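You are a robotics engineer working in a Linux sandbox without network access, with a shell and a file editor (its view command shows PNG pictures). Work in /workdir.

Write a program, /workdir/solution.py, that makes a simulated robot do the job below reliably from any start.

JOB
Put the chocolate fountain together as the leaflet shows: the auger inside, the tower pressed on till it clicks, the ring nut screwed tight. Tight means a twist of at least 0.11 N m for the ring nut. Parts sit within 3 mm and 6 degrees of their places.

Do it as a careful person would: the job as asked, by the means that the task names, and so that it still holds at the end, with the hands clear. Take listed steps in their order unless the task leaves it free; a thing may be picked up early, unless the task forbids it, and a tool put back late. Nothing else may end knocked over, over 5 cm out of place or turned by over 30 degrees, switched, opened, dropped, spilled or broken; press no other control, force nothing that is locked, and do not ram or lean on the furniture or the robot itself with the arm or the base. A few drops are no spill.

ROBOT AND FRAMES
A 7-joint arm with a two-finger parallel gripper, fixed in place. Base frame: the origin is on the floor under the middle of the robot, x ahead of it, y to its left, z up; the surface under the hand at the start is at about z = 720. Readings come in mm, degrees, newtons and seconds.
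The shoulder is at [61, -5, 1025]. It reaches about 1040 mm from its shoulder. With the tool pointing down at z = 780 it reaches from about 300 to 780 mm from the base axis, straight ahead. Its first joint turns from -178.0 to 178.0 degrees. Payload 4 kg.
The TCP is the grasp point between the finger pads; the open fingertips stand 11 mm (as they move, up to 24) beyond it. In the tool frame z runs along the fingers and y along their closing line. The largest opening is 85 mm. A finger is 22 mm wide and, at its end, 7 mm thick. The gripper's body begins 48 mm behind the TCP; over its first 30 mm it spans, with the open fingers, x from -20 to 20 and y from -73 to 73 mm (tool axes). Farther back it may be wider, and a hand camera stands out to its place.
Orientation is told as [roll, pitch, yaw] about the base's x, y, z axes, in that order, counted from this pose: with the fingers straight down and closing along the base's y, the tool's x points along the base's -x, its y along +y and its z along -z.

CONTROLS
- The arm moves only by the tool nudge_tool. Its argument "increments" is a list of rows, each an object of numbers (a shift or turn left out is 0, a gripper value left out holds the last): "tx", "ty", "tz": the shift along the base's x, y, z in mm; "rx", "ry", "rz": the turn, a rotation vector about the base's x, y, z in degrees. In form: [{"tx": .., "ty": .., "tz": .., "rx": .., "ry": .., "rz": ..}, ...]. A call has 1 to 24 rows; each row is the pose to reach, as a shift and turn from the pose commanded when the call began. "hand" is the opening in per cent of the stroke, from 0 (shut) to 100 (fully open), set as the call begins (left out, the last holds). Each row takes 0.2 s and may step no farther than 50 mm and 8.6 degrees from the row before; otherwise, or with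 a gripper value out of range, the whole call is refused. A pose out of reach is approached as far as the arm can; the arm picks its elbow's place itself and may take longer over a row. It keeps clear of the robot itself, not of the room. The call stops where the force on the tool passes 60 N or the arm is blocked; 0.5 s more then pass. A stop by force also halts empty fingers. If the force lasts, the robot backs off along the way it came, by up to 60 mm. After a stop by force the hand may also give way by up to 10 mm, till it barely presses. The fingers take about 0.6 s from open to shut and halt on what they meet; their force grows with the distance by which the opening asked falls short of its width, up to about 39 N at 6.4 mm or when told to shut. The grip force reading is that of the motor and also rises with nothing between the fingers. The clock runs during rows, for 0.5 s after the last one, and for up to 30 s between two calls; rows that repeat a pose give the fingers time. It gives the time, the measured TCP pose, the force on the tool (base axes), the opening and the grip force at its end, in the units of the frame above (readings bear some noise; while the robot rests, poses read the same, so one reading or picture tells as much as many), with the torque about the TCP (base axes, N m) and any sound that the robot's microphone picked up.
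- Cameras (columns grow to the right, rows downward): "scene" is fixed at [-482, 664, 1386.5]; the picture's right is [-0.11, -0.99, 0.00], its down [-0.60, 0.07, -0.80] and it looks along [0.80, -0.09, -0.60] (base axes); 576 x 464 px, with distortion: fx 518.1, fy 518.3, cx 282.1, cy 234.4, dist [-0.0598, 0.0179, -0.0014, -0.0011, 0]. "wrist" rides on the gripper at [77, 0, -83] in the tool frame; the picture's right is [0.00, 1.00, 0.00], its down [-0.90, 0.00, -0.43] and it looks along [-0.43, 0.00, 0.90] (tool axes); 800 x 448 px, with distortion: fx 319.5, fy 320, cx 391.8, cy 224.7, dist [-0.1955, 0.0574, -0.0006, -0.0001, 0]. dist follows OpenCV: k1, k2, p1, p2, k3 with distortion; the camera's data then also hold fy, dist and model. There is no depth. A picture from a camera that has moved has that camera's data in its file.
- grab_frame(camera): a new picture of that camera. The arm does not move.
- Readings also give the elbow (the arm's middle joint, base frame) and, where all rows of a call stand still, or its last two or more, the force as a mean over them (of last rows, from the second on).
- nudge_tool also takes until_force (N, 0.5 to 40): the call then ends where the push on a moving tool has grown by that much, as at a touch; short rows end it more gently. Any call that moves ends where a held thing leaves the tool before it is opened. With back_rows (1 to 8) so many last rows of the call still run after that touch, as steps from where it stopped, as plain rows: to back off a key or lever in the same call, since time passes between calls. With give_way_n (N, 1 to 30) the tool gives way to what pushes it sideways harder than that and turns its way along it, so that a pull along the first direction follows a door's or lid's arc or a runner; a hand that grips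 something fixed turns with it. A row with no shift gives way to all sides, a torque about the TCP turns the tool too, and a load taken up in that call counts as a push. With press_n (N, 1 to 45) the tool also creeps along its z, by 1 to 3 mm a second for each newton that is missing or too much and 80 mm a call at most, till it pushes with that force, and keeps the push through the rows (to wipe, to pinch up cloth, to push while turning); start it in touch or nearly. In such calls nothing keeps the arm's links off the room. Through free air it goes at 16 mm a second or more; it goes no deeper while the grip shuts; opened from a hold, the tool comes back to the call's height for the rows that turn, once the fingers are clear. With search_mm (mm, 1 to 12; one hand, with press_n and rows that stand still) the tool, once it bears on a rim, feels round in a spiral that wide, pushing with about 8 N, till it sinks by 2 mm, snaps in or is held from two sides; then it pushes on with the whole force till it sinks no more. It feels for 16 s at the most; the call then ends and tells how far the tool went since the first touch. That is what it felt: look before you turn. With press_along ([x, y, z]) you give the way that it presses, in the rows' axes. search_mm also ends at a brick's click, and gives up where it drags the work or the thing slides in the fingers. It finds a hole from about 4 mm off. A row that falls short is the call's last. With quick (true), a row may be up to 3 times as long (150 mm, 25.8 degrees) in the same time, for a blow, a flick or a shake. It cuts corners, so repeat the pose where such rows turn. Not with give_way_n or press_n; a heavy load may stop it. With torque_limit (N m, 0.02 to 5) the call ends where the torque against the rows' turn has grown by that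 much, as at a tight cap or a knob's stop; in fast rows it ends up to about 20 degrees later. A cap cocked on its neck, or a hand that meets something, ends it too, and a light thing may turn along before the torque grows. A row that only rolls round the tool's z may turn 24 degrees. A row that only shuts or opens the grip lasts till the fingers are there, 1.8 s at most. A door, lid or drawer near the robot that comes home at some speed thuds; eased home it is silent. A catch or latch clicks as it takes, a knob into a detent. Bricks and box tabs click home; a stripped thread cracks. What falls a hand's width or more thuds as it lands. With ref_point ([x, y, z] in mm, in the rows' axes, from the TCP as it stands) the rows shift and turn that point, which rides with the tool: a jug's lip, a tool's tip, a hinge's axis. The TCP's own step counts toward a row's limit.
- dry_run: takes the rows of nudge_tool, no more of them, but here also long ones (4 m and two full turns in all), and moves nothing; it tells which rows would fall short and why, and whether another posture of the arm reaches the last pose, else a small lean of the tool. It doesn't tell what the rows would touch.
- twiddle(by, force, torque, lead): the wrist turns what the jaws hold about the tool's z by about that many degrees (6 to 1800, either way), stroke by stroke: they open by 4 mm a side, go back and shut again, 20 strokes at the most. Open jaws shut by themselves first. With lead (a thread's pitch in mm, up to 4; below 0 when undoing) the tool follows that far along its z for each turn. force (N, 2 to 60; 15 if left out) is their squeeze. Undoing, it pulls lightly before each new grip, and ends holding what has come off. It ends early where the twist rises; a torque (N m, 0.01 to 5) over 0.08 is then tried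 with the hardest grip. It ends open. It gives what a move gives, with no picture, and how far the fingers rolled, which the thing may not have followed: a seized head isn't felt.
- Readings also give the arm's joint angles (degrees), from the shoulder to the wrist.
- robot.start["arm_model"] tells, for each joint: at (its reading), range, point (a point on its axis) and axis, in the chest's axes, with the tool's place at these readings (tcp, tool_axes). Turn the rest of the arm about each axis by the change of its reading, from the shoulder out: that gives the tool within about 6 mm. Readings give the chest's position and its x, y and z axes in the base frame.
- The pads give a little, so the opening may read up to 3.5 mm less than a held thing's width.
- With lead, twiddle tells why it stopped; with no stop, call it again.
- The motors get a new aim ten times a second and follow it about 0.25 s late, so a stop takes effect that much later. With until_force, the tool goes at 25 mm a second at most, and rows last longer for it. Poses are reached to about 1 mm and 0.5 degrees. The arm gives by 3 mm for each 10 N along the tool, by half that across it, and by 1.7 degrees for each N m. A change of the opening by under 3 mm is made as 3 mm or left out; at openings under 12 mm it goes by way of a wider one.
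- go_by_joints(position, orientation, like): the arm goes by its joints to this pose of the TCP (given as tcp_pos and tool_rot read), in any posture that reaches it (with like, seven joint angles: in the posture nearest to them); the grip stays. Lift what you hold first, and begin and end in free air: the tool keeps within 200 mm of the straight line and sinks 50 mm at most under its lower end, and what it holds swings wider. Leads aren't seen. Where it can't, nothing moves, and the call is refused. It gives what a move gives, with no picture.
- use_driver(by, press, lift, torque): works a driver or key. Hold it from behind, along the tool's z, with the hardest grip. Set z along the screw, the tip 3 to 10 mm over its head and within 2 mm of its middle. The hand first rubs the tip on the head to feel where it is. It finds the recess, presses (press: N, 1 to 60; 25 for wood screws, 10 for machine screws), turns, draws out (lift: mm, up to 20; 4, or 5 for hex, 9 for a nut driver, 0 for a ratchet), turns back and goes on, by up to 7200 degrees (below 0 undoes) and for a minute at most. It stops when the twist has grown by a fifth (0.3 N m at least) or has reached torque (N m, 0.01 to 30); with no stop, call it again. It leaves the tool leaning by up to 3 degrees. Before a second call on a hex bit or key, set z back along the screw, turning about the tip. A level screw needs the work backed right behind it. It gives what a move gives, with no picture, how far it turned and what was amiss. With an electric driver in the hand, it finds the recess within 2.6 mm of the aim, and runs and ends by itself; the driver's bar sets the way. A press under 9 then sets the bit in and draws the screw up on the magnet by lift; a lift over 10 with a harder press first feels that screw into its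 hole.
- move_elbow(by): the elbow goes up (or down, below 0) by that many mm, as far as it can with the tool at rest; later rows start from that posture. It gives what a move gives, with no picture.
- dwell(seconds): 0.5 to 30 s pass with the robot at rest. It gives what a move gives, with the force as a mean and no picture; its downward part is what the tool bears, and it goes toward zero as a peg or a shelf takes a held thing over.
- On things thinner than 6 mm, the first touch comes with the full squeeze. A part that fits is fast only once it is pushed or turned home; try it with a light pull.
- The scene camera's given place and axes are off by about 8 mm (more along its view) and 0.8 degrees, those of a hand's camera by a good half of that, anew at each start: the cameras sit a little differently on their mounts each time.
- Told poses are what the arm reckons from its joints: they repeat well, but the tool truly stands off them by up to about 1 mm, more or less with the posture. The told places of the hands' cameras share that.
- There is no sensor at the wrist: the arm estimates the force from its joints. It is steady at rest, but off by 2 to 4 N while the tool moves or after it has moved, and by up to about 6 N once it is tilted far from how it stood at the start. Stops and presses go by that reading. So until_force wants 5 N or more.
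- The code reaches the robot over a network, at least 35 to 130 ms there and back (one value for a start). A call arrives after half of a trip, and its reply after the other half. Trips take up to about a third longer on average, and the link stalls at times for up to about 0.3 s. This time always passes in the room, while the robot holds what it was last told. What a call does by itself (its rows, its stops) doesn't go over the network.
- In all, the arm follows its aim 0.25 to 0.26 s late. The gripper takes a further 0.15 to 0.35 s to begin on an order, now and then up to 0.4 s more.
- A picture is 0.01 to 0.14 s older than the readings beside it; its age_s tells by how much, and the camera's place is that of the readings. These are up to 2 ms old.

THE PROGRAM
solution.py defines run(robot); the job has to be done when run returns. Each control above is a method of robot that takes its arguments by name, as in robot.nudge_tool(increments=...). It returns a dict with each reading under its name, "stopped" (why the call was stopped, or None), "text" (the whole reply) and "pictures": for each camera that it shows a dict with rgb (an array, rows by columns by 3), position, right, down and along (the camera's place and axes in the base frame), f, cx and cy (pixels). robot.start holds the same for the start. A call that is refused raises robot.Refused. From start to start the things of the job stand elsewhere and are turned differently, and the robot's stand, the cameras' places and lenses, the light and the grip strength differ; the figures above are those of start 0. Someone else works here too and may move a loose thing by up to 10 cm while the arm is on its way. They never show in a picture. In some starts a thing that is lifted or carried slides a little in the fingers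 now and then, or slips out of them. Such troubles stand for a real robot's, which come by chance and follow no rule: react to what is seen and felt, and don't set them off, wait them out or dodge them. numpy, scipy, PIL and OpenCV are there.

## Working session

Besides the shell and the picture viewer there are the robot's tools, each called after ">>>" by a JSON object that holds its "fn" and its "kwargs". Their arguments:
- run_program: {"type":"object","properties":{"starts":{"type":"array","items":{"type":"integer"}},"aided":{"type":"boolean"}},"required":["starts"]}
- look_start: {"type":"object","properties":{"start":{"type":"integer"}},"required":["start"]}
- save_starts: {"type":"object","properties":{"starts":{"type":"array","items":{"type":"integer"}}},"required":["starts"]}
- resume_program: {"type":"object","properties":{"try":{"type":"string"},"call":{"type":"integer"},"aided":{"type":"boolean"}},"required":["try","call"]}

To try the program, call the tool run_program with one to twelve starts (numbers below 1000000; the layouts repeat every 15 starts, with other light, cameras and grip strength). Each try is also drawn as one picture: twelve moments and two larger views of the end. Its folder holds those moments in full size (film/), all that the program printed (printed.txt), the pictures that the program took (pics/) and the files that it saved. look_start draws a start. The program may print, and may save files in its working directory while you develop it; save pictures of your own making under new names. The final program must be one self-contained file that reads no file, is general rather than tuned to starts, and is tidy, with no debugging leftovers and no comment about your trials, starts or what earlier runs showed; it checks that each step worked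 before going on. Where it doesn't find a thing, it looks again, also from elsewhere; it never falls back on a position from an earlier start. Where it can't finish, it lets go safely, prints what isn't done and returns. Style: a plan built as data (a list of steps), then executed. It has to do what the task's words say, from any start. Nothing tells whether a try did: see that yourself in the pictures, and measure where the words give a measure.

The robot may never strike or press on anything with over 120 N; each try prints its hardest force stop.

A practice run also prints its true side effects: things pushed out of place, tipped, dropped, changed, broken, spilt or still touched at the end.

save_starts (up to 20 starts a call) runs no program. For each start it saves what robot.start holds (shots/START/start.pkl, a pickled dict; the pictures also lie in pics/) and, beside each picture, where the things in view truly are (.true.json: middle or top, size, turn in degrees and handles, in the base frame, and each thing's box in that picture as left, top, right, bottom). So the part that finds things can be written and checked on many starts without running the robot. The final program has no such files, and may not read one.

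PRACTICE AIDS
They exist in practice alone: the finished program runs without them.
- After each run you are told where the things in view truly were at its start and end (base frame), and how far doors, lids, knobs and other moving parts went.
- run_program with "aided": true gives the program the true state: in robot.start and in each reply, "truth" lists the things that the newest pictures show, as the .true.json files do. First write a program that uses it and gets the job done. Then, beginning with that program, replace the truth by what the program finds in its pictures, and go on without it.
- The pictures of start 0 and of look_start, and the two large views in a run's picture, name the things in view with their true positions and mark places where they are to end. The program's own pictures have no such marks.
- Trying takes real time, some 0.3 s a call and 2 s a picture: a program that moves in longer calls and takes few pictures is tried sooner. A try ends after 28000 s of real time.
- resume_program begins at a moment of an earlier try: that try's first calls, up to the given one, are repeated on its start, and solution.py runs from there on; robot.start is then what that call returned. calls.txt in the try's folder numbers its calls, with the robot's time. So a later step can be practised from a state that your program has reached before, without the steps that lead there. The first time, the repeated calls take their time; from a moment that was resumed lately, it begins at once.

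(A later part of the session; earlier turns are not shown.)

```bash
cd /workdir && cat dev/src/e_arm.py dev/src/a_base.py; cat dev/ed.py
```

```text
# ---------------------------------------------------------------- the robot's controls

class Arm:
    """The robot's controls, with their latest readings."""

    def __init__(self, robot):
        self.robot, self.mount, self.tower_clicked = robot, Pose(), False
        self._read(robot.start)

    def _read(self, reply):
        axes = Rotation.from_euler("xyz", reply["tool_rot"], degrees=True).as_matrix() @ TOOL_DOWN
        self.tool, self.joints = Pose(reply["tcp_pos"], axes), np.array(reply["joint angles"], float)
        self.gap, self.force = float(reply["finger_gap"]), np.array(reply["ft_force"], float)
        for sound in re.findall("snap|pop", str(reply.get("heard"))):
            self.tower_clicked = sound == "snap"

    def call(self, control, **arguments):
        """Runs a control and returns why it stopped, if it did."""
        try:
            reply = getattr(self.robot, control)(**arguments)
        except self.robot.Refused as refusal:
            raise Trouble(f"{control} was refused: {refusal}")
        self._read(reply)
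        return reply["stopped"]

    def look(self):
        """A wrist picture, taken at rest."""
        self.call("dwell", seconds=0.5)
        covers = [(block, self.tool) for block in fingers(round(self.gap), 2.0) + [PALM]]
        return View(self.robot.grab_frame(camera="wrist")["pictures"]["wrist"], self.mount, covers)

    def set_gap(self, gap):
        return self.call("nudge_tool", increments=[{}] * 4, hand=float(np.clip(gap / OPEN, 0, 1) * 100))

    def glide(self, goal, pace=15.0, turn_pace=4.0, **options):
        """A straight move of so many mm and degrees a row."""
        change = np.r_[goal.p - self.tool.p, turn_of(goal.R @ self.tool.R.T)]
        count = min(int(max(np.linalg.norm(change[:3]) / pace, np.linalg.norm(change[3:]) / turn_pace)) + 1, 24)
        rows = [dict(zip(("tx", "ty", "tz", "rx", "ry", "rz"), map(float, change * (row + 1) / count)))
                for row in range(count)]
        return self.call("nudge_tool", increments=rows, **options)

    def settle(self, goal, tolerance=0.35):
        """Nudges the tool until it stands at the goal; friction in the joints leaves it a little off after a move."""
        for _ in range(5):
            miss = goal.p - self.tool.p
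            if np.linalg.norm(miss * [1, 1, 0.4]) < tolerance and angle_from(goal, self.tool) < 0.4:
                break
            stopped = self.glide(goal, pace=6)
            if stopped:
                return stopped
        return None

    def ease_off(self):
        """Takes back the push that the tool still exerts downward."""
        for _ in range(4):
            if self.force[2] > 6:
                self.glide(self.tool.shifted(0.3 * self.force[2] * UP), pace=2)

    def draw_back(self, goal, pace=4.0):
        """Takes the empty hand to the goal. It goes on after the stops that come where the fingers leave something."""
        for _ in range(5):
            if "left the tool" not in (self.glide(goal, pace, turn_pace=8) or ""):
                break

    def roll_to(self, goal):
        """Turns the empty hand about its own axis, by way of the middle of the last joint's range."""
        self.draw_back(Pose(goal.p, self.tool.R @ spin(self.joints[6])))
        self.draw_back(goal)

    def roll_pressed(self, angle, force):
        """Turns the hand about its own axis while it pushes along it."""
        rows = [dict(zip(("rx", "ry", "rz"), map(float, part * self.tool.axis))) for part in np.linspace(0, angle, 10)]
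        return self.call("nudge_tool", increments=rows[1:], press_n=force)

    def swing(self, posture):
        """A move by the joints, in legs that are short enough to keep to the straight way between the postures.

        Where such a move is refused, the tool is led along the same way.
        """
        stopped = None
        for joints in postures_between(self.joints, posture, 110):
            tool = tool_at(joints)
            angles = Rotation.from_matrix(tool.R @ TOOL_DOWN).as_euler("xyz", degrees=True)
            try:
                stopped = stopped or self.call("go_by_joints", position=tool.p.tolist(), orientation=angles.tolist(),
                                               like=joints.tolist())
            except Trouble:
                for between in postures_between(self.joints, joints, 10):
                    stopped = stopped or self.glide(tool_at(between))
        return stopped
"""Assembles the chocolate fountain: bowl, auger, tower, three tiers, crown and ring nut.

Every part is a body of revolution. Its outline is fitted to the edges in the wrist camera's pictures,
on the table, in the fingers and on the fountain. Lengths are in mm, angles in degrees, forces in N.
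"""
import re
from contextlib import suppress
from copy import copy
from dataclasses import dataclass, replace
from functools import lru_cache, partial
from itertools import islice, product, takewhile
from operator import attrgetter

import cv2
import numpy as np
from scipy.spatial import ConvexHull
from scipy.spatial.transform import Rotation


class Trouble(Exception):
    """A step did not go as planned."""


# ---------------------------------------------------------------- geometry

EX, _, UP = np.eye(3)


def unit(v):
    return v / (np.linalg.norm(v, axis=-1, keepdims=True) + 1e-12)


def turn(vector):
    return Rotation.from_rotvec(np.asarray(vector, float), degrees=True).as_matrix()


def turn_of(matrix):
    return Rotation.from_matrix(matrix).as_rotvec(degrees=True)


def spin(angle, axis=2):
    """The turn about one of the coordinate axes."""
    c, s = np.cos(np.radians(angle)), np.sin(np.radians(angle))
    i, j = (axis + 1) % 3, (axis + 2) % 3
    matrix = np.eye(3)
    matrix[i, i], matrix[i, j], matrix[j, i], matrix[j, j] = c, -s, s, c
    return matrix


def angle_between(a, b):
    return float(np.degrees(np.arccos(np.clip(unit(a) @ unit(b), -1, 1))))


def swing(a, b):
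    """The shortest turn that takes direction a to direction b."""
    return turn(unit(np.cross(a, b)) * angle_between(a, b))


def bearing(v):
    return float(np.degrees(np.arctan2(v[1], v[0])))


def wrapped(angle):
    return (angle + 180) % 360 - 180


def grid(*axes):
    return np.stack(np.meshgrid(*axes, indexing="ij"), -1).reshape(-1, len(axes)).astype(float)


def steps_within(reach, step):
    return np.arange(-int(reach / step), int(reach / step) + 1) * float(step)


class Pose:
    """A rigid placement. A part's pose has its origin in the middle of its foot and z along its axis."""

    def __init__(self, p=(0, 0, 0), R=None):
        self.p = np.array(p, float)
        self.R = np.eye(3) if R is None else np.array(R, float)

    def __matmul__(self, other):
        return Pose(self.p + self.R @ other.p, self.R @ other.R)

    @property
    def axis(self):
        return self.R[:, 2]

    @property
    def tilt(self):
        return angle_between(self.axis, UP)

    def inverse(self):
        return Pose(-self.p @ self.R, self.R.T)

    def outer(self, points):
        return points @ self.R.T + self.p

    def inner(self, points):
        return (points - self.p) @ self.R

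    def at(self, height):
        return self.p + height * self.axis

    def shifted(self, by):
        return Pose(self.p + by, self.R)

    def turned(self, rotation, about):
        return Pose(about + rotation @ (self.p - about), rotation @ self.R)


def angle_from(a, b):
    """By how much one pose is turned from the other."""
    return float(np.linalg.norm(turn_of(a.R @ b.R.T)))
import re
def sub(f,a,b):
    s=open(f).read(); assert s.count(a)==1,(f,a,s.count(a)); open(f,'w').write(s.replace(a,b))
def method(f,name,new,indent='    '):
    s=open(f).read(); m=re.search(rf'^{indent}def {name}\(.*?(?=^\n?{indent}(def |# ---|@)|^\n\n\S|\Z)',s,re.S|re.M); assert m,name
    open(f,'w').write(s[:m.start()]+(new.strip('\n')+'\n' if new else '')+s[m.end()+(0 if new else 1):])
def func(f,name,new):
    s=open(f).read(); m=re.search(rf'^def {name}\(.*?(?=^\n\n\S|\Z)',s,re.S|re.M); assert m,name
    open(f,'w').write(s[:m.start()]+(new.strip('\n')+'\n' if new else '')+s[m.end()+(0 if new else 2):])
A,B,C,D,E,F,G,H=[f'/workdir/dev/src/{n}.py' for n in 'a_base b_shapes c_vision d_hand e_arm f_find g_grips h_job'.split()]; R='/workdir/dev/rec.py'
```

```bash
cd /workdir && sed -n 1,420p dev/src/h_job.py
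```

```text
# ---------------------------------------------------------------- the job

@dataclass(frozen=True)
class Place:
    """Where a part belongs. Heights are those of its foot over the foot of the base.

    The part is lined up anew at each gate on its way down, and goes no lower than the last. Play is how far it may
    sit off the fountain's axis, leeway how far from its seat it may seem to be when it is there. Slack is for
    fitting it to a picture.
    """
    seat: float
    gates: tuple
    play: float
    leeway: float = 2.4
    slack: tuple = SNUG

    @property
    def rise(self):
        return (self.gates[0] - self.seat) * UP


PLACES = {
    "bowl": Place(52, (92, 65, 50), 0.6),
    "auger": Place(60, (100, 82, 50), 0.7, leeway=7, slack=(1.5, 1.5, 0, 3, 3, 0)),
    "tower": Place(55, (200, 186, 120, 66, 53), 0.1, leeway=3.3),
    "large tier": Place(94, (215, 127, 93), 0.3),
    "medium tier": Place(120, (215, 153, 119), 0.3),
    "small tier": Place(146, (215, 175, 145), 0.3),
    "crown": Place(181, (218, 205, 180.5), 0.5),
    "ring nut": Place(190, (218, 205, 191), 0.3),
}
NUT_TIGHT_HEIGHT, NUT_WIDTH, NUT_TORQUE, THREAD_PITCH, HALF_STROKE = 184.0, 40.0, 0.2, 2.0, 135.0
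LIFT, CARRY_HEIGHT = 35.0 * UP, 45.0
SEARCH_ORDER = ("bowl", "large tier", "medium tier", "small tier", "crown", "ring nut", "auger", "tower")
FEELERS = [np.sqrt(index) * spin(137.5 * index)[:, 0] for index in range(11)]

# Where the wrist camera looks: the spot on the board, the distance, the turn aside and the lean.
OVERVIEW = ((10, 0, 0), 430, 0, 12)
LEAFLET_VIEW = ((300, 0, 90), 420, 0, 45)
FOUNTAIN_VIEW = ((45, 0, 120), 340, 0, 32)
SIDE_VIEWS = (((10, 230, 0), 350, 25, 12), ((50, -250, 0), 350, -25, 12))

# The stages of a search: the pictures that are added, and how they are searched.
SEARCHES = (
    ((OVERVIEW,) + SIDE_VIEWS, find_resting),
    ((((170, 250, 0), 380, -50, 20), ((170, -250, 0), 380, 50, 20), ((-90, 0, 0), 380, 0, 12)), find_resting),
    ((((45, 0, 90), 330, 70, 25), ((45, 0, 90), 330, -70, 25), FOUNTAIN_VIEW), find_leaning),
    (tuple(((50, aside, 0), 380, 0, 12) for aside in (430, 680, -430, -680)), partial(find_resting, span=840)),
)


def parts_before(name):
    return takewhile(lambda other: other != name, PLACES)


class Job:
    """What is known of the table, and the actions that the plan is made of."""

    def __init__(self, robot):
        self.robot, self.arm = robot, Arm(robot)
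        self.world, self.mounted, self.fountain_lost = {}, [], False
        self.held, self.grip, self.failed_tools = None, None, []

    # ------------------------------------------------------------ moving

    def check(self, stopped):
        if self.held and (abs(self.arm.gap - self.grip.width) > 4 or "left the tool" in (stopped or "")):
            name, self.held = self.held, None
            raise Trouble(f"the {name} has left the fingers")
        if stopped:
            raise Trouble(f"the arm was stopped: {stopped}")

    def feel(self, goal, pace, force):
        """Moves toward the goal, and tells whether the hand or its load met something on the way."""
        stopped = self.arm.glide(goal, pace, until_force=force)
        self.check(stopped if "left the tool" in (stopped or "") else None)
        return bool(stopped)

    def route_to(self, goal):
        load = self.held and (self.held, self.grip.tool.inverse())
        return route(self.arm.joints, goal, self.arm.gap, self.world, load)

    def travel(self, *goals):
        """Goes to the first of the goals to which there is a clear way."""
        for goal in goals:
            postures = self.route_to(goal)
            if postures:
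                for posture in postures:
                    self.check(self.arm.swing(posture))
                return
        raise Trouble("there is no clear way for the hand")

    def go_to_view(self, spot, distance, aside, lean):
        board = self.world["board"]
        goals = viewpoints(board.outer(np.array(spot, float)), distance, bearing(board.R[:, 0]) + aside, lean)
        self.travel(*islice(goals, 12))

    def look_from(self, viewpoint):
        self.go_to_view(*viewpoint)
        return self.arm.look()

    def look_from_all(self, viewpoints):
        """Pictures from those of the viewpoints that the hand can get to."""
        views = []
        for viewpoint in viewpoints:
            with suppress(Trouble):
                views.append(self.look_from(viewpoint))
        return views

    def on_axis(self, height):
        return self.world["base"].shifted(height * UP)

    def height_of(self, pose):
        return pose.p[2] - self.world["base"].p[2]

    def held_pose(self):
        return self.arm.tool @ self.grip.tool.inverse()

    def loose_parts(self):
        return [name for name in PLACES if name in self.world and name not in self.mounted]

    def with_load(self, world):
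        return {**world, self.held: self.held_pose()} if self.held else world

    # ------------------------------------------------------------ looking

    def survey(self):
        """Finds the board, the leaflet and the parts, and how the wrist camera sits on its mount."""
        board = self.rough_board()
        self.world = {"board": board, "leaflet": board @ Pose([220, 0, 0])}
        self.arm.set_gap(OPEN)
        views = [self.look_from(view) for view in (OVERVIEW, LEAFLET_VIEW) + SIDE_VIEWS]
        over_base = raised(Pose(board.outer(np.array([35, 0, 100])), hand_turn(bearing(board.p - SHOULDER), 0)), 110)
        for twist in (-115, 0, 115):
            self.travel(over_base @ Pose(R=spin(twist)))
            views.append(self.arm.look())
        world = find_fixtures(board, views)
        if not world:
            raise Trouble("the fountain's base is not to be seen")
        world["leaflet"] = find_leaflet(views, world)
        for name in SEARCH_ORDER:
            pose, share = find_resting(name, views, world)
            if share > FOUND:
                world[name] = pose
        slacks = {"base": FLAT, "board": FLAT, **{name: LOOSE for name in PLACES if name in world}}
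        self.world = fit(world, slacks, views, reach=1.5, drift=0.3, remount=True)
        self.arm.mount = views[0].mount
        self.find_missing()

    def rough_board(self):
        board = find_board(View(self.robot.grab_frame(camera="scene")["pictures"]["scene"]))
        for heading in (30, -20, 80, -70):
            if board:
                break
            self.travel(*islice(viewpoints(SHOULDER * [1, 1, 0] + spin(heading) @ [560, 0, BOARD_Z], 520, heading), 5))
            board = find_board(self.arm.look())
        if not board:
            raise Trouble("the kit's board is not to be seen")
        return board

    def find_missing(self):
        """Looks for the parts that are missing, from more and more sides. A doubtful find gets a closer look."""
        views = []
        for more, finder in SEARCHES:
            missing = [name for name in SEARCH_ORDER if name not in self.world]
            views += self.look_from_all(more) if missing else []
            for name in missing if views else ():
                pose, share = finder(name, views, self.world)
                if 0.3 < share < FOUND + 0.05:
                    spot = self.world["board"].inner(pose.outer(SHAPES[name].middle))
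                    closer = self.look_from_all([(spot, 290, aside, 15) for aside in (-45, 45)])
                    pose, share = refined(name, pose, closer or views, self.world)
                    views += closer
                if share > FOUND:
                    self.world[name] = pose

    def take_stock(self):
        """Checks that the loose parts still lie where they did, and finds those that don't."""
        self.go_to_view(*OVERVIEW)
        view = self.arm.look()
        if "bowl" in self.mounted and "tower" not in self.mounted:
            self.check_bowl(view)
        self.place_fountain(view)
        for name in self.loose_parts():
            pose = fit(self.world, {name: (1.5, 1.5, 0.5, 0.5, 0.5, 1)}, [view])[name]
            share, in_view = support(name, pose, [view], self.world)
            if in_view > 0.3 and share < 0.33:
                del self.world[name]
        self.find_missing()

    def check_bowl(self, view):
        """Till the tower holds the bowl, a falling part can knock it off its seat. It then lies aslant."""
        pose, share = located("bowl", self.world["bowl"], view, self.world, SNUG, 15, leans=6)
        if share > FOUND and pose.tilt > 3:
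            self.mounted.remove("bowl")
            self.world["bowl"] = pose
            raise Trouble("the bowl has come off its seat")

    def look_closely(self, name):
        """Corrects a part's pose from a picture taken just before the hand goes for it.

        Its height is left alone where it lies on the level and is seen from above.
        """
        view, pose = self.arm.look(), self.world[name]
        height_slack = 1.5 if self.is_raised(name) or unit(pose.p - view.camera.p)[2] > -0.6 else 0
        self.world[name], share = located(name, pose, view, self.world, (3, 3, height_slack, 2, 2, 3), 9)
        if share < FOUND:
            del self.world[name]
            raise Trouble(f"the {name} is no longer where it was")

    def look_at_fountain(self):
        view = self.arm.look()
        self.place_fountain(view)
        return view

    def place_fountain(self, view):
        """Places the fountain anew by the picture, which also makes up for the arm's own error."""
        if self.follow_fountain(view, np.zeros(3), GLIMPSED) or self.fountain_in_view(view, self.world) < 0.25:
            return
        shift = self.likely_shift(view, square(4, 0.4), self.with_load(self.world))
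        if not self.follow_fountain(view, shift, GLIMPSED):
            self.fountain_lost = True
            raise Trouble("the fountain is not where it was")

    def find_fountain(self):
        """Seeks the fountain round its last place, first from where the hand is."""
        for viewpoint in (None, OVERVIEW) + SIDE_VIEWS:
            view = self.look_from(viewpoint) if viewpoint else self.arm.look()
            shift = self.likely_shift(view, square(130, 2), {})
            there = {name: pose.shifted(shift) for name, pose in self.world.items()}
            if self.fountain_in_view(view, there) > 0.4 and self.follow_fountain(view, shift, FOUND):
                break
        self.fountain_lost = False

    def fountain_in_view(self, view, world):
        return sum(support(name, world[name], [view], self.with_load(world))[1] for name in self.clear_parts())

    def clear_parts(self):
        """The fountain's parts without the pale auger."""
        return [name for name in ["base"] + self.mounted if name != "auger"]

    def likely_shift(self, view, shifts, world):
        soft = view.softened(1.5)
        scores = sum(scan(name, self.world[name], shifts, [soft], world) * SHAPES[name].radius
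                     for name in self.clear_parts())
        return shifts[scores.argmax()]

    def follow_fountain(self, view, shift, least_share):
        """Moves the base and the mounted parts to where the picture shows them, if that is near this shift."""
        names = ["base"] + self.mounted
        world = self.with_load({**self.world, **{name: self.world[name].shifted(shift) for name in names}})
        slacks = {name: np.array([1, 1, 0.3, 1, 1, 0]) * PLACES[name].play for name in self.mounted}
        world = fit(world, {"base": FIXED, **slacks}, [view], reach=4, drift=1.5)
        shares, weights = np.array([support(name, world[name], [view], world) for name in self.clear_parts()]).T
        found = shares @ weights > least_share * weights.sum()
        if found:
            self.world.update({name: self.world[name].shifted(shift - view.drift) for name in names})
        view.place(view.mount, np.zeros(3))
        return found

    def measure_grip(self, view):
        """Finds how the held part sits in the fingers now; it may have slid, or swung about the closing line."""
        name, tool = self.held, self.arm.tool
        slack = SNUG if abs(self.grip.tool.axis[2]) < 0.7 else PLACES[name].slack
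        pose, share = located(name, self.held_pose(), view, self.world, slack, 9, leans=3)
        if share < GLIMPSED and name != "auger":
            pivot, angles = tool.at(fingertip(self.arm.gap) - 8), steps_within(24, np.degrees(2 / SHAPES[name].reach))
            poses = [self.held_pose().turned(turn(angle * tool.R[:, 1]), pivot) for angle in angles]
            shifts = grid(steps_within(15, 1), (0,), steps_within(15, 1)) @ tool.R.T
            guess = best_of(name, poses, shifts, [view.softened(1.5)], self.world)
            pose, share = located(name, guess, view, self.world, slack, 4)
            share -= FOUND - GLIMPSED
        if share >= GLIMPSED:
            self.grip = replace(self.grip, tool=pose.inverse() @ tool)

    def find_on_fountain(self, name, view):
        """The part's pose at its seat or anywhere above it, or None. The pale auger is sought at its seat alone."""
        place, seated = PLACES[name], self.on_axis(PLACES[name].seat)
        if name == "auger":
            pose = fit({**self.world, name: seated}, {name: (0.5, 0.5, 0, 0.5, 0.5, 0)}, [view])[name]
            return pose if support(name, pose, [view], self.world)[0] > 0.25 else None
        pose, share = located(name, seated, view, self.world, place.slack, 6, leans=3)
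        if share < FOUND:
            shifts = grid((-2, 0, 2), (-2, 0, 2), np.arange(-8, place.gates[0] - place.seat))
            guess = best_of(name, leanings(name, seated), shifts, [view.softened(1.5)], self.world)
            caught, caught_share = located(name, guess, view, self.world, place.slack, 4)
            if caught_share > share + 0.08:
                pose, share = caught, caught_share
        return pose if share > 0.38 else None

    def see_on_fountain(self, name):
        """Finds the part on the fountain. From above, one tier shows poorly on another, so the sides are tried too."""
        pose = self.find_on_fountain(name, self.look_at_fountain())
        for aside in (0, 70, -70) if "tier" in name else ():
            if not pose:
                self.go_to_view(BASE_ON_BOARD.at(PLACES[name].seat + 20), 240, aside, 52)
                pose = self.find_on_fountain(name, self.look_at_fountain())
        self.world.pop(name, None)
        if not pose:
            raise Trouble(f"the {name} is not to be seen")
        self.world[name] = pose

    # ------------------------------------------------------------ taking and leaving

    def way_out(self, name, pose, world):
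        """The straight move that frees the part from this pose: upward, or slanting away from the fountain."""
        if self.is_on_axis(pose, 20) and pose.tilt < 30:
            return self.on_axis(max(PLACES[name].gates[0], self.height_of(pose) + 10)).p - pose.p
        skin, ways = pose.outer(SHAPES[name].skin), []
        outward = unit((pose.outer(SHAPES[name].middle) - world["base"].p) * [1, 1, 0])
        for slant in np.radians((0, 20, 40, 60, 80)):
            way, rooms = np.zeros(3), []
            while len(rooms) < 50 and (len(rooms) < 7 or rooms[-1] < 9 or way[2] < 15):
                way = way + 5 * (np.cos(slant) * UP + np.sin(slant) * outward)
                rooms.append(distance_of(skin + way, world, [name]))
            ways.append((min(*rooms, 1.0) - 0.5 * slant - 0.01 * len(rooms), way))
        return max(ways, key=lambda way: way[0])[1]

    def fitting_grips(self, name, world):
        """The grips with which the part can be put on the fountain, each with the cost of doing so."""
        place = PLACES[name]
        seats = [holds(name, self.on_axis(place.seat), [grip], place.rise, world, 30) for grip in GRIPS[name]]
        return [replace(ways[0].grip, cost=ways[0].cost) for ways in seats if ways]

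    def picks(self, name, grips, world, least_room=2.0):
        """The holds with these grips on the part where it is now, the best first."""
        return holds(name, world[name], grips, self.way_out(name, world[name], world), world, least_room=least_room)

    def first_in_reach(self, holds, approach):
        """The first of the holds to which there is a clear way; those that have failed before come last.

        Approach gives the pose from which a hold is entered.
        """
        def has_failed(hold):
            return any(np.linalg.norm(hold.tool.p - tool.p) < 20 and angle_from(hold.tool, tool) < 25
                       for tool in self.failed_tools)

        for hold in sorted(holds, key=has_failed)[:10]:
            if self.route_to(approach(hold.tool)):
                return hold
        raise Trouble("there is no clear way for the hand")

    def close_in(self, name, hold):
        """Brings the fingers to the part, after a last look at it."""
        seen_at = self.world[name]
        self.failed_tools.append(hold.tool)
        self.travel(backed_off(hold.tool))
        self.arm.set_gap(hold.grip.opening)
        self.look_closely(name)
        pose = self.world[name]
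        tool = hold.tool.turned(swing(seen_at.axis, pose.axis), seen_at.p).shifted(pose.p - seen_at.p)
        if hold_cost(name, hold.grip, tool, np.zeros(3), self.world, least_room=0.8) is None:
            raise Trouble(f"the {name} has to be taken another way")
        self.check(self.arm.glide(backed_off(tool, 10), pace=5, until_force=12))
        self.check(self.arm.glide(tool, pace=2, until_force=12))
        self.arm.settle(tool, 0.6)

    def take(self, name, hold):
        self.close_in(name, hold)
        self.arm.set_gap(0)
        pose = self.world.pop(name)
        if not max(hold.grip.width - 3, 1) < self.arm.gap < hold.grip.width + 4.5:
            raise Trouble(f"the fingers did not shut on the {name} as planned")
        self.held, self.grip = name, replace(hold.grip, tool=pose.inverse() @ self.arm.tool, width=self.arm.gap)
        self.check(self.arm.glide(self.arm.tool.shifted(self.way_out(name, pose, self.world)), pace=6))
        self.failed_tools.clear()
        self.measure_grip(self.arm.look())

    def release(self, on_edge=False):
        """Lets go of the part and draws the hand back along its fingers.

        A part on its edge leans on the lower finger. The opening fingers are turned down, so that it slides off.
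        """
        self.world[self.held], self.held = self.held_pose(), None
        self.arm.set_gap(self.grip.opening)
        tool = self.arm.tool
        for share in (0.4, 0.8) if on_edge else ():
            self.arm.draw_back(tool.turned(turn(share * turn_of(swing(tool.axis, -UP))), tool.at(fingertip(0))))
            self.arm.set_gap(self.arm.gap + 25)
        self.arm.draw_back(backed_off(self.arm.tool), pace=8)

    def spare_places(self, name, worlds):
        """Poses on the board at which the part lies free in all these worlds, the roomiest and nearest first."""
        board, places = self.world["board"], []
        spots = board.outer(grid(steps_within(120, 20), steps_within(300, 20), [0]))
        for spot, rest in product(spots, rests(name)[0][::3]):
            pose = rest.shifted(spot)
            skin = pose.outer(SHAPES[name].skin[::3])
            if (np.abs(board.inner(skin)[:, :2]) < np.add(BOARD_TOP[-1][:2], (0, 15))).all():
                room = min(distance_of(skin, world, [name, "board"]) for world in worlds)
                places.append((room - 0.15 * abs(np.hypot(*(spot - SHOULDER)[:2]) - 520), room, pose))
        return [pose for _, room, pose in sorted(places, key=lambda place: -place[0]) if room > 8]

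    def world_before(self, name):
        """The world as it will be when the part's turn has come."""
        return {**self.world, **{other: self.on_axis(PLACES[other].seat) for other in parts_before(name)}}

    def layings(self, name, grips):
        """The holds with these grips that lay the part where it can be taken for the fountain, the best first.

        A part that can't be laid level is let go on its edge, so that it falls the right way up.
        """
        later = self.world_before(name)
        fitting, places, plans = self.fitting_grips(name, later), self.spare_places(name, (self.world, later)), []
        for tilt in (0, 25, 40, 50, 60):
            for pose in places[:30] if tilt else places:
                spot = np.r_[pose.outer(SHAPES[name].middle)[:2], BOARD_Z]
                turns = [spin(toward) @ spin(tilt, 1) @ pose.R for toward in range(0, 360, 30)]
                poses = [resting(name, axes).shifted(spot) for axes in turns] if tilt else [pose]
                ways = [way for rest in poses for way in holds(name, rest, grips, LIFT, self.world)]
                again = ways and holds(name, pose, fitting, LIFT, later)
                if again:
                    plans.append(min((replace(way, cost=way.cost + again[0].cost) for way in ways), key=cost_of))
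                if len(plans) > 5:
                    break
            if plans:
                return sorted(plans, key=cost_of)
        raise Trouble(f"there is no room for the {name}")
```

```bash
cd /workdir && sed -n 420,800p dev/src/h_job.py
```

```text
        raise Trouble(f"there is no room for the {name}")

    def shift(self, name):
        """Moves the part to somewhere from where it can be put on the fountain when its turn has come."""
        if not self.held:
            picks = {id(grip.tool): ways for grip in all_grips(name) if (ways := self.picks(name, [grip], self.world))}
            if not picks:
                return self.drag(name)
            chosen = self.layings(name, [replace(ways[0].grip, cost=ways[0].cost) for ways in picks.values()])[0].grip
            self.take(name, self.first_in_reach(picks[id(chosen.tool)], backed_off))
        self.put_down(self.first_in_reach(self.layings(name, [self.grip]), lambda tool: tool.shifted(LIFT)).tool)

    def drag(self, name):
        """Draws a part that the fingers can't get round into the open, with their shut tips in its hollow."""
        pose, plans = self.world[name], []
        skin = pose.outer(SHAPES[name].skin)
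        least = min(distance_of(skin, self.world, [name]), 0) - 1
        for length, toward in product((50, 90, 130), range(0, 360, 20)):
            way = length * spin(toward)[:, 0]
            free = all(distance_of(skin + share * way, self.world, [name]) > least for share in np.linspace(0, 1, 14))
            if free and self.world["board"].inner(pose.p + way)[0] > -130:
                again = holds(name, pose.shifted(way), all_grips(name), LIFT, self.world, 20, 8)
                ways = again and holds(name, pose, hooks(name), way, self.world, 20)
                plans += [(ways[0].cost + again[0].cost + length / 10, way, ways)] if ways else []
        if not plans or 30 < pose.tilt < 150:
            raise Trouble(f"the hand can't get at the {name}")
        _, way, ways = min(plans, key=lambda plan: plan[0])
        self.close_in(name, self.first_in_reach(ways, backed_off))
        del self.world[name]
        self.check(self.arm.glide(self.arm.tool.shifted(way), pace=5, until_force=10))
        self.arm.draw_back(backed_off(self.arm.tool.shifted(-4 * unit(way))), pace=8)

    def put_down(self, tool):
        name, planned = self.held, self.grip.tool
        self.travel(tool.shifted(LIFT))
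        self.measure_grip(self.arm.look())
        sunk = min((tool @ grip.inverse()).outer(SHAPES[name].skin)[:, 2].min() for grip in (planned, self.grip.tool))
        self.feel(tool.shifted((BOARD_Z + 5 - sunk) * UP), 5, 8)
        self.feel(self.arm.tool.shifted(-9 * UP), 1.2, 5)
        self.release(on_edge=self.grip.width < 10 and abs(tool.R[2, 1]) > 0.5)
        pose, share = refined(name, self.world.pop(name), [self.arm.look()], self.world)
        if share > FOUND:
            self.world[name] = pose

    def make_room(self):
        """Moves any part out of the way that the hand could hardly get at once the fountain has grown beside it."""
        for name in PLACES:
            grips = all_grips(name)
            if name in self.world and name not in self.mounted and self.held is None:
                if not self.picks(name, grips, self.world_before(name), 5) and self.picks(name, grips, self.world, 5):
                    self.shift(name)
            elif name == self.held:
                self.shift(name)

    # ------------------------------------------------------------ building

    def fetch(self, name):
        """Takes the part with a grip that suits its place, unless it is there. If need be, it is laid anew first."""
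        for _ in range(3):
            self.take_stock()
            if name not in self.world:
                self.go_to_view(BASE_ON_BOARD.at(PLACES[name].seat + 20), 260, 0, 30)
                self.see_on_fountain(name)
            if self.is_seated(name, self.world[name]):
                return
            for other in self.lying_on(name):
                self.shift(other)
            if not self.seat_is_free(name):
                self.make_room()
            picks = self.picks(name, self.fitting_grips(name, self.world), self.world)
            if picks:
                return self.take(name, self.first_in_reach(picks, backed_off))
            self.shift(name)
        raise Trouble(f"the {name} lies badly")

    def mount(self, name):
        """Puts the part on the fountain, and checks that it sits there. What has come off is put back first."""
        for earlier in parts_before(name):
            if earlier not in self.mounted:
                self.mount(earlier)
        ready = self.held == name and not self.failed_tools and self.seat_is_free(name) and self.seat_holds(name)
        if self.held and not ready:
            self.shift(self.held)
        if not self.held:
            self.fetch(name)
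        if self.held:
            self.insert(name)
            if name == "tower":
                self.press_tower()
            self.release()
            self.see_on_fountain(name)
        if not self.is_seated(name, self.world[name]):
            raise Trouble(f"the {name} does not sit right")
        self.world[name] = self.on_axis(PLACES[name].seat)
        self.mounted.append(name)

    def is_raised(self, name):
        return self.world[name].outer(SHAPES[name].skin)[:, 2].min() > BOARD_Z + 5

    def lying_on(self, name):
        """The loose parts that have come to lie on this one."""
        return [other for other in self.loose_parts() if other != name and self.is_raised(other)
                and distance_of(self.world[other].outer(SHAPES[other].skin), {name: self.world[name]}) < 4
                and self.world[other].outer(SHAPES[other].middle)[2] > self.world[name].outer(SHAPES[name].middle)[2]]

    def is_on_axis(self, pose, within):
        return np.hypot(*(pose.p - self.world["base"].p)[:2]) < within

    def is_seated(self, name, pose):
        seat, leeway = PLACES[name].seat, PLACES[name].leeway
        return self.is_on_axis(pose, leeway) and abs(self.height_of(pose) - seat) < leeway and pose.tilt < 1.7 * leeway

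    def seat_is_free(self, name):
        skin = self.on_axis(PLACES[name].seat).outer(SHAPES[name].skin)
        return distance_of(skin, self.world, [name, "base"] + self.mounted) > 3

    def seat_holds(self, name):
        """The ways in which the hand can set the part on its seat, as it sits in the fingers now."""
        place = PLACES[name]
        ways = holds(name, self.on_axis(place.seat), [self.grip], place.rise, self.world, least_room=0.2)
        return sorted(ways, key=lambda way: way.cost + 0.02 * np.abs(joints_for(way.tool) - self.arm.joints).max())

    def insert(self, name):
        """Brings the held part over the fountain and lowers it to its seat."""
        place = PLACES[name]
        goals = [way.tool.shifted(place.rise) for way in self.seat_holds(name)[:6]]
        if not goals:
            raise Trouble(f"the {name} has turned in the fingers")
        if place.gates[0] > 150 and not self.is_on_axis(self.held_pose(), 30):
            self.carry_beside(goals[0])
        if name != "bowl" or not self.is_on_axis(self.held_pose(), 20):
            self.travel(*goals)
        for gate, end in zip(place.gates, place.gates[1:]):
            if not self.pass_gate(place, gate, end):
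                self.failed_tools.append(self.arm.tool)
                raise Trouble(f"the {name} does not go onto its seat")

    def pass_gate(self, place, gate, end):
        """Takes the held part from a gate to the next. Where it catches, it is lifted and tried a little aside."""
        for feeler in np.multiply(FEELERS, max(place.play, 0.3)):
            self.line_up(gate, feeler)
            touched = self.lower(gate, end, feeler, steer=end != place.gates[-1])
            height = self.height_of(self.held_pose())
            if not touched or height < place.seat + place.leeway:
                return height > place.seat - place.leeway
            self.check(self.arm.glide(self.arm.tool.shifted((gate + 1 - height) * UP), pace=4))
        return False

    def carry_beside(self, goal):
        """Carries the held part low to a side of the fountain, on its way to the tool pose over it.

        Should it slip, it has not far to fall, and the fountain doesn't throw it toward the table's edge.
        """
        def exposure(postures):
            points = np.array([self.arm.tool.p] + [tool_at(posture).p for posture in postures] + [goal.p])
            return np.linalg.norm(np.diff(points, axis=0), axis=1) @ (points[1:, 2] + points[:-1, 2] - 2 * BOARD_Z)

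        board, bulk = self.world["board"], SHAPES["bowl"].radius + SHAPES[self.held].radius
        low = goal.shifted((CARRY_HEIGHT - PLACES[self.held].gates[0]) * UP)
        side = np.copysign(1, board.inner(self.held_pose().p)[1] - board.inner(self.world["base"].p)[1])
        routes = [self.route_to(low.shifted((bulk + room) * board.R @ spin(side * angle)[:, 0]))
                  for room, angle in product((25, 60, 95), (85, 110))]
        for posture in min(filter(None, routes), key=exposure, default=[]):
            self.check(self.arm.swing(posture))

    def tool_for(self, height, offset):
        """The tool pose, near the present one, that holds the part upright on the fountain's axis at this height."""
        part = self.held_pose()
        return Pose(self.on_axis(height).p + offset, swing(part.axis, UP) @ part.R) @ self.grip.tool

    def line_up(self, height, feeler):
        """Brings the held part over the fountain's axis by sight."""
        for _ in range(3):
            view = self.look_at_fountain()
            self.check(None)
            self.measure_grip(view)
            goal = self.tool_for(height, feeler)
            small = np.linalg.norm(goal.p - self.arm.tool.p) < 4 and angle_between(goal.axis, self.arm.tool.axis) < 2.5
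            self.check(self.arm.settle(goal))
            if small:
                break

    def lower(self, start, end, offset, steer):
        """Goes down, and tells whether the part met something. Steered, it is kept on the axis in short legs."""
        legs = int((start - end) / 18) + 1 if steer else 1
        for height in np.linspace(start, end, legs + 1)[1:]:
            if self.feel(self.tool_for(height, offset), 4 if steer else 2, 7):
                return True
        return False

    def press_tower(self):
        """Pushes down with what the hand holds or stands on, till the tower clicks."""
        for force in (12, 22, 26, 32):
            if not self.arm.tower_clicked:
                self.arm.call("nudge_tool", increments=[{}] * 6, press_n=force, press_along=[0, 0, -1])
        self.arm.ease_off()

    def tips_on_axis(self, axes, height, gap):
        """The tool pose with these axes that has the fingers' ends on the fountain's axis at this height."""
        return Pose(self.on_axis(height + 6).p - (fingertip(gap) - 6) * axes[:, 2], axes)

    def reach_top(self, height, gap):
        """Brings the fingers' ends to this height on the fountain's axis, as upright as they reach there."""
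        out = bearing(self.world["base"].p - SHOULDER)
        for lean in (0, 1, 2, 3, 4, 6, 8):
            hovers = [self.tips_on_axis(hand_turn(out, lean + more), 235, gap) for more in (0, 2, 4, 7)]
            in_reach = joints_for(self.tips_on_axis(hand_turn(out, lean), height + 3, gap)) is not None
            if in_reach and any(map(self.route_to, hovers)):
                self.arm.set_gap(gap)
                self.travel(*hovers)
                self.look_at_fountain()
                tool = self.tips_on_axis(hand_turn(out, lean), height, gap)
                self.check(self.arm.glide(tool, pace=4, until_force=10))
                self.check(self.arm.settle(tool, 0.5))
                return tool
        raise Trouble("the fountain's top is out of reach")

    def keep_tower_clicked(self):
        """Presses the tower home again if it was heard to come loose: on its top, or beside the nut on the crown."""
        if not self.arm.tower_clicked:
            name, gap = ("crown", 46) if "ring nut" in self.mounted else ("tower", 17)
            tool = self.reach_top(PLACES[name].seat + SHAPES[name].height + 6, gap)
            self.arm.glide(tool.shifted(-11 * UP), pace=1.5, until_force=5)
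            self.press_tower()
            if name == "crown":
                self.arm.set_gap(gap + 8)
            self.arm.draw_back(backed_off(tool, 30))
        if not self.arm.tower_clicked:
            raise Trouble("the tower does not click")

    def find_nut(self):
        name = "ring nut"
        pose, share = located(name, self.world[name], self.arm.look(), self.world, (2, 2, 1.5, 0, 0, 0), 5, leans=0)
        if share < GLIMPSED:
            raise Trouble("the ring nut is not at the fingers")
        return pose

    def run_nut_down(self):
        """Spins the ring nut down its thread, till it sinks no more, with the fingers' ends on its top.

        That is easier on the tower than a grip from the sides. What is left undone is made up for by the tightening.
        """
        name, tool = "ring nut", None
        for _ in range(9):
            before = self.height_of(self.world[name])
            if not (tool and self.arm.tower_clicked):
                self.keep_tower_clicked()
                tool = self.reach_top(before + SHAPES[name].height + 4, NUT_WIDTH - 10)
            start = tool @ Pose(R=spin(-HALF_STROKE))
            self.arm.roll_to(start)
            self.check(self.arm.settle(start, 0.7))
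            for twist in (0, HALF_STROKE, HALF_STROKE):
                self.check(self.arm.roll_pressed(twist, 5))
            self.arm.draw_back(Pose(tool.p, self.arm.tool.R))
            self.world[name] = self.find_nut()
            if before - 0.7 < self.height_of(self.world[name]) < NUT_TIGHT_HEIGHT + 2:
                break

    def centre_on_nut(self, tool):
        """Centres the open fingers on the ring nut and returns its height.

        Two pictures from opposite sides cancel the camera's own error. The fingers end up closing across the tool's
        lean, so that their pads stand upright like the nut's sides.
        """
        places = []
        for twist in (85, -85):
            self.arm.roll_to(tool @ Pose(R=spin(twist)))
            places.append(self.find_nut().p)
        self.world["ring nut"] = nut = Pose(np.mean(places, axis=0))
        centred = Pose(nut.at(15) - (fingertip(NUT_WIDTH) - 5) * tool.axis, tool.R)
        self.arm.draw_back(centred)
        self.check(self.arm.settle(centred, 0.3))
        return self.height_of(nut)

    def tighten_nut(self):
        """Screws the ring nut down till the twist has risen, and checks that it sits low enough for that.

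        A push aside unclicks the tower, so the fingers are centred and shut gently. A loose tower still lets the
        nut run down, but turns with it at the end.
        """
        self.keep_tower_clicked()
        tool, stopped = self.reach_top(NUT_TIGHT_HEIGHT + 15, NUT_WIDTH + 10), ""
        for _ in range(10):
            left = self.centre_on_nut(tool) - NUT_TIGHT_HEIGHT
            if "torque" in stopped or (left < 0.4 and not self.arm.tower_clicked):
                break
            for gap in (NUT_WIDTH + 3, NUT_WIDTH - 0.4):
                self.arm.set_gap(gap)
            angle = float(np.clip(left / THREAD_PITCH * 360 + 120, 60, 300))
            stopped = self.arm.call("twiddle", by=angle, force=2, torque=NUT_TORQUE, lead=THREAD_PITCH) or ""
            if self.arm.gap < NUT_WIDTH + 8:
                self.arm.set_gap(NUT_WIDTH + 12)
        self.arm.draw_back(backed_off(self.arm.tool, 30))
        if not self.arm.tower_clicked:
            raise Trouble("the tower has come loose")
        if "torque" not in stopped or left > 1:
            raise Trouble("the ring nut is not tight yet")

    def withdraw(self):
        """Takes the hand clear, and checks that everything is still in its place."""
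        self.keep_tower_clicked()
        self.go_to_view(*FOUNTAIN_VIEW)
        view = self.look_at_fountain()
        for name in self.mounted:
            pose = fit(self.world, {name: (1, 1, 1, 1, 1, 1)}, [view])[name]
            share, in_view = support(name, pose, [view], self.world)
            if in_view > 0.3 and share < 0.15:
                raise Trouble(f"the {name} is not in its place")

    # ------------------------------------------------------------ when something has gone wrong

    def back_out(self):
        """Gets the hand into free air, with the part if it holds one, and finds the fountain if that has been moved."""
        if self.held:
            self.feel(self.arm.tool.shifted(self.way_out(self.held, self.held_pose(), self.world)), 5, 15)
        else:
            self.arm.set_gap(self.arm.gap + 12)
            if clearance(self.arm.tool, self.arm.gap, self.world) < 40:
                self.arm.glide(backed_off(self.arm.tool, 45), pace=5, until_force=15)
        if self.fountain_lost:
            self.find_fountain()

    def give_up(self):
        """Puts down what the hand holds and takes the hand clear, as far as that can be done."""
        for pose in self.spare_places(self.held, [self.world]) if self.held else ():
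            ways = self.held and holds(self.held, pose, [self.grip], LIFT, self.world)
            if ways:
                with suppress(Trouble):
                    self.put_down(ways[0].tool)
        with suppress(Trouble):
            if "board" in self.world and not self.held:
                self.go_to_view(*OVERVIEW)


@dataclass(frozen=True)
class Step:
    aim: str
    action: object
    arguments: tuple = ()
    attempts: int = 3


PLAN = [
    Step("find the kit", Job.survey, attempts=2),
    Step("make room round the base", Job.make_room, attempts=4),
    Step("put the bowl on the base", Job.mount, ("bowl",), 7),
    Step("stand the auger on the shaft", Job.mount, ("auger",), 7),
    Step("press the tower on over the auger", Job.mount, ("tower",), 7),
    Step("make sure that the tower has clicked", Job.keep_tower_clicked),
    Step("slide the large tier down the tower", Job.mount, ("large tier",), 7),
    Step("slide the medium tier down the tower", Job.mount, ("medium tier",), 7),
    Step("slide the small tier down the tower", Job.mount, ("small tier",), 7),
    Step("put the crown on", Job.mount, ("crown",), 7),
    Step("make sure that the tower is still clicked", Job.keep_tower_clicked),
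    Step("set the ring nut on its thread", Job.mount, ("ring nut",), 7),
    Step("run the ring nut down", Job.run_nut_down),
    Step("screw the ring nut tight", Job.tighten_nut, attempts=14),
    Step("check the fountain with the hand clear", Job.withdraw, attempts=2),
]


def carry_out(job, step):
    for _ in range(step.attempts):
        try:
            step.action(job, *step.arguments)
            return True
        except Trouble as trouble:
            print(f"{step.aim}: {trouble}")
            with suppress(Trouble):
                job.back_out()
    return False


def run(robot):
    job = Job(robot)
    for index, step in enumerate(PLAN):
        if not carry_out(job, step):
            job.give_up()
            print("Not done: " + "; ".join(later.aim for later in PLAN[index:]) + ".")
            return
    print("The fountain is put together.")
```

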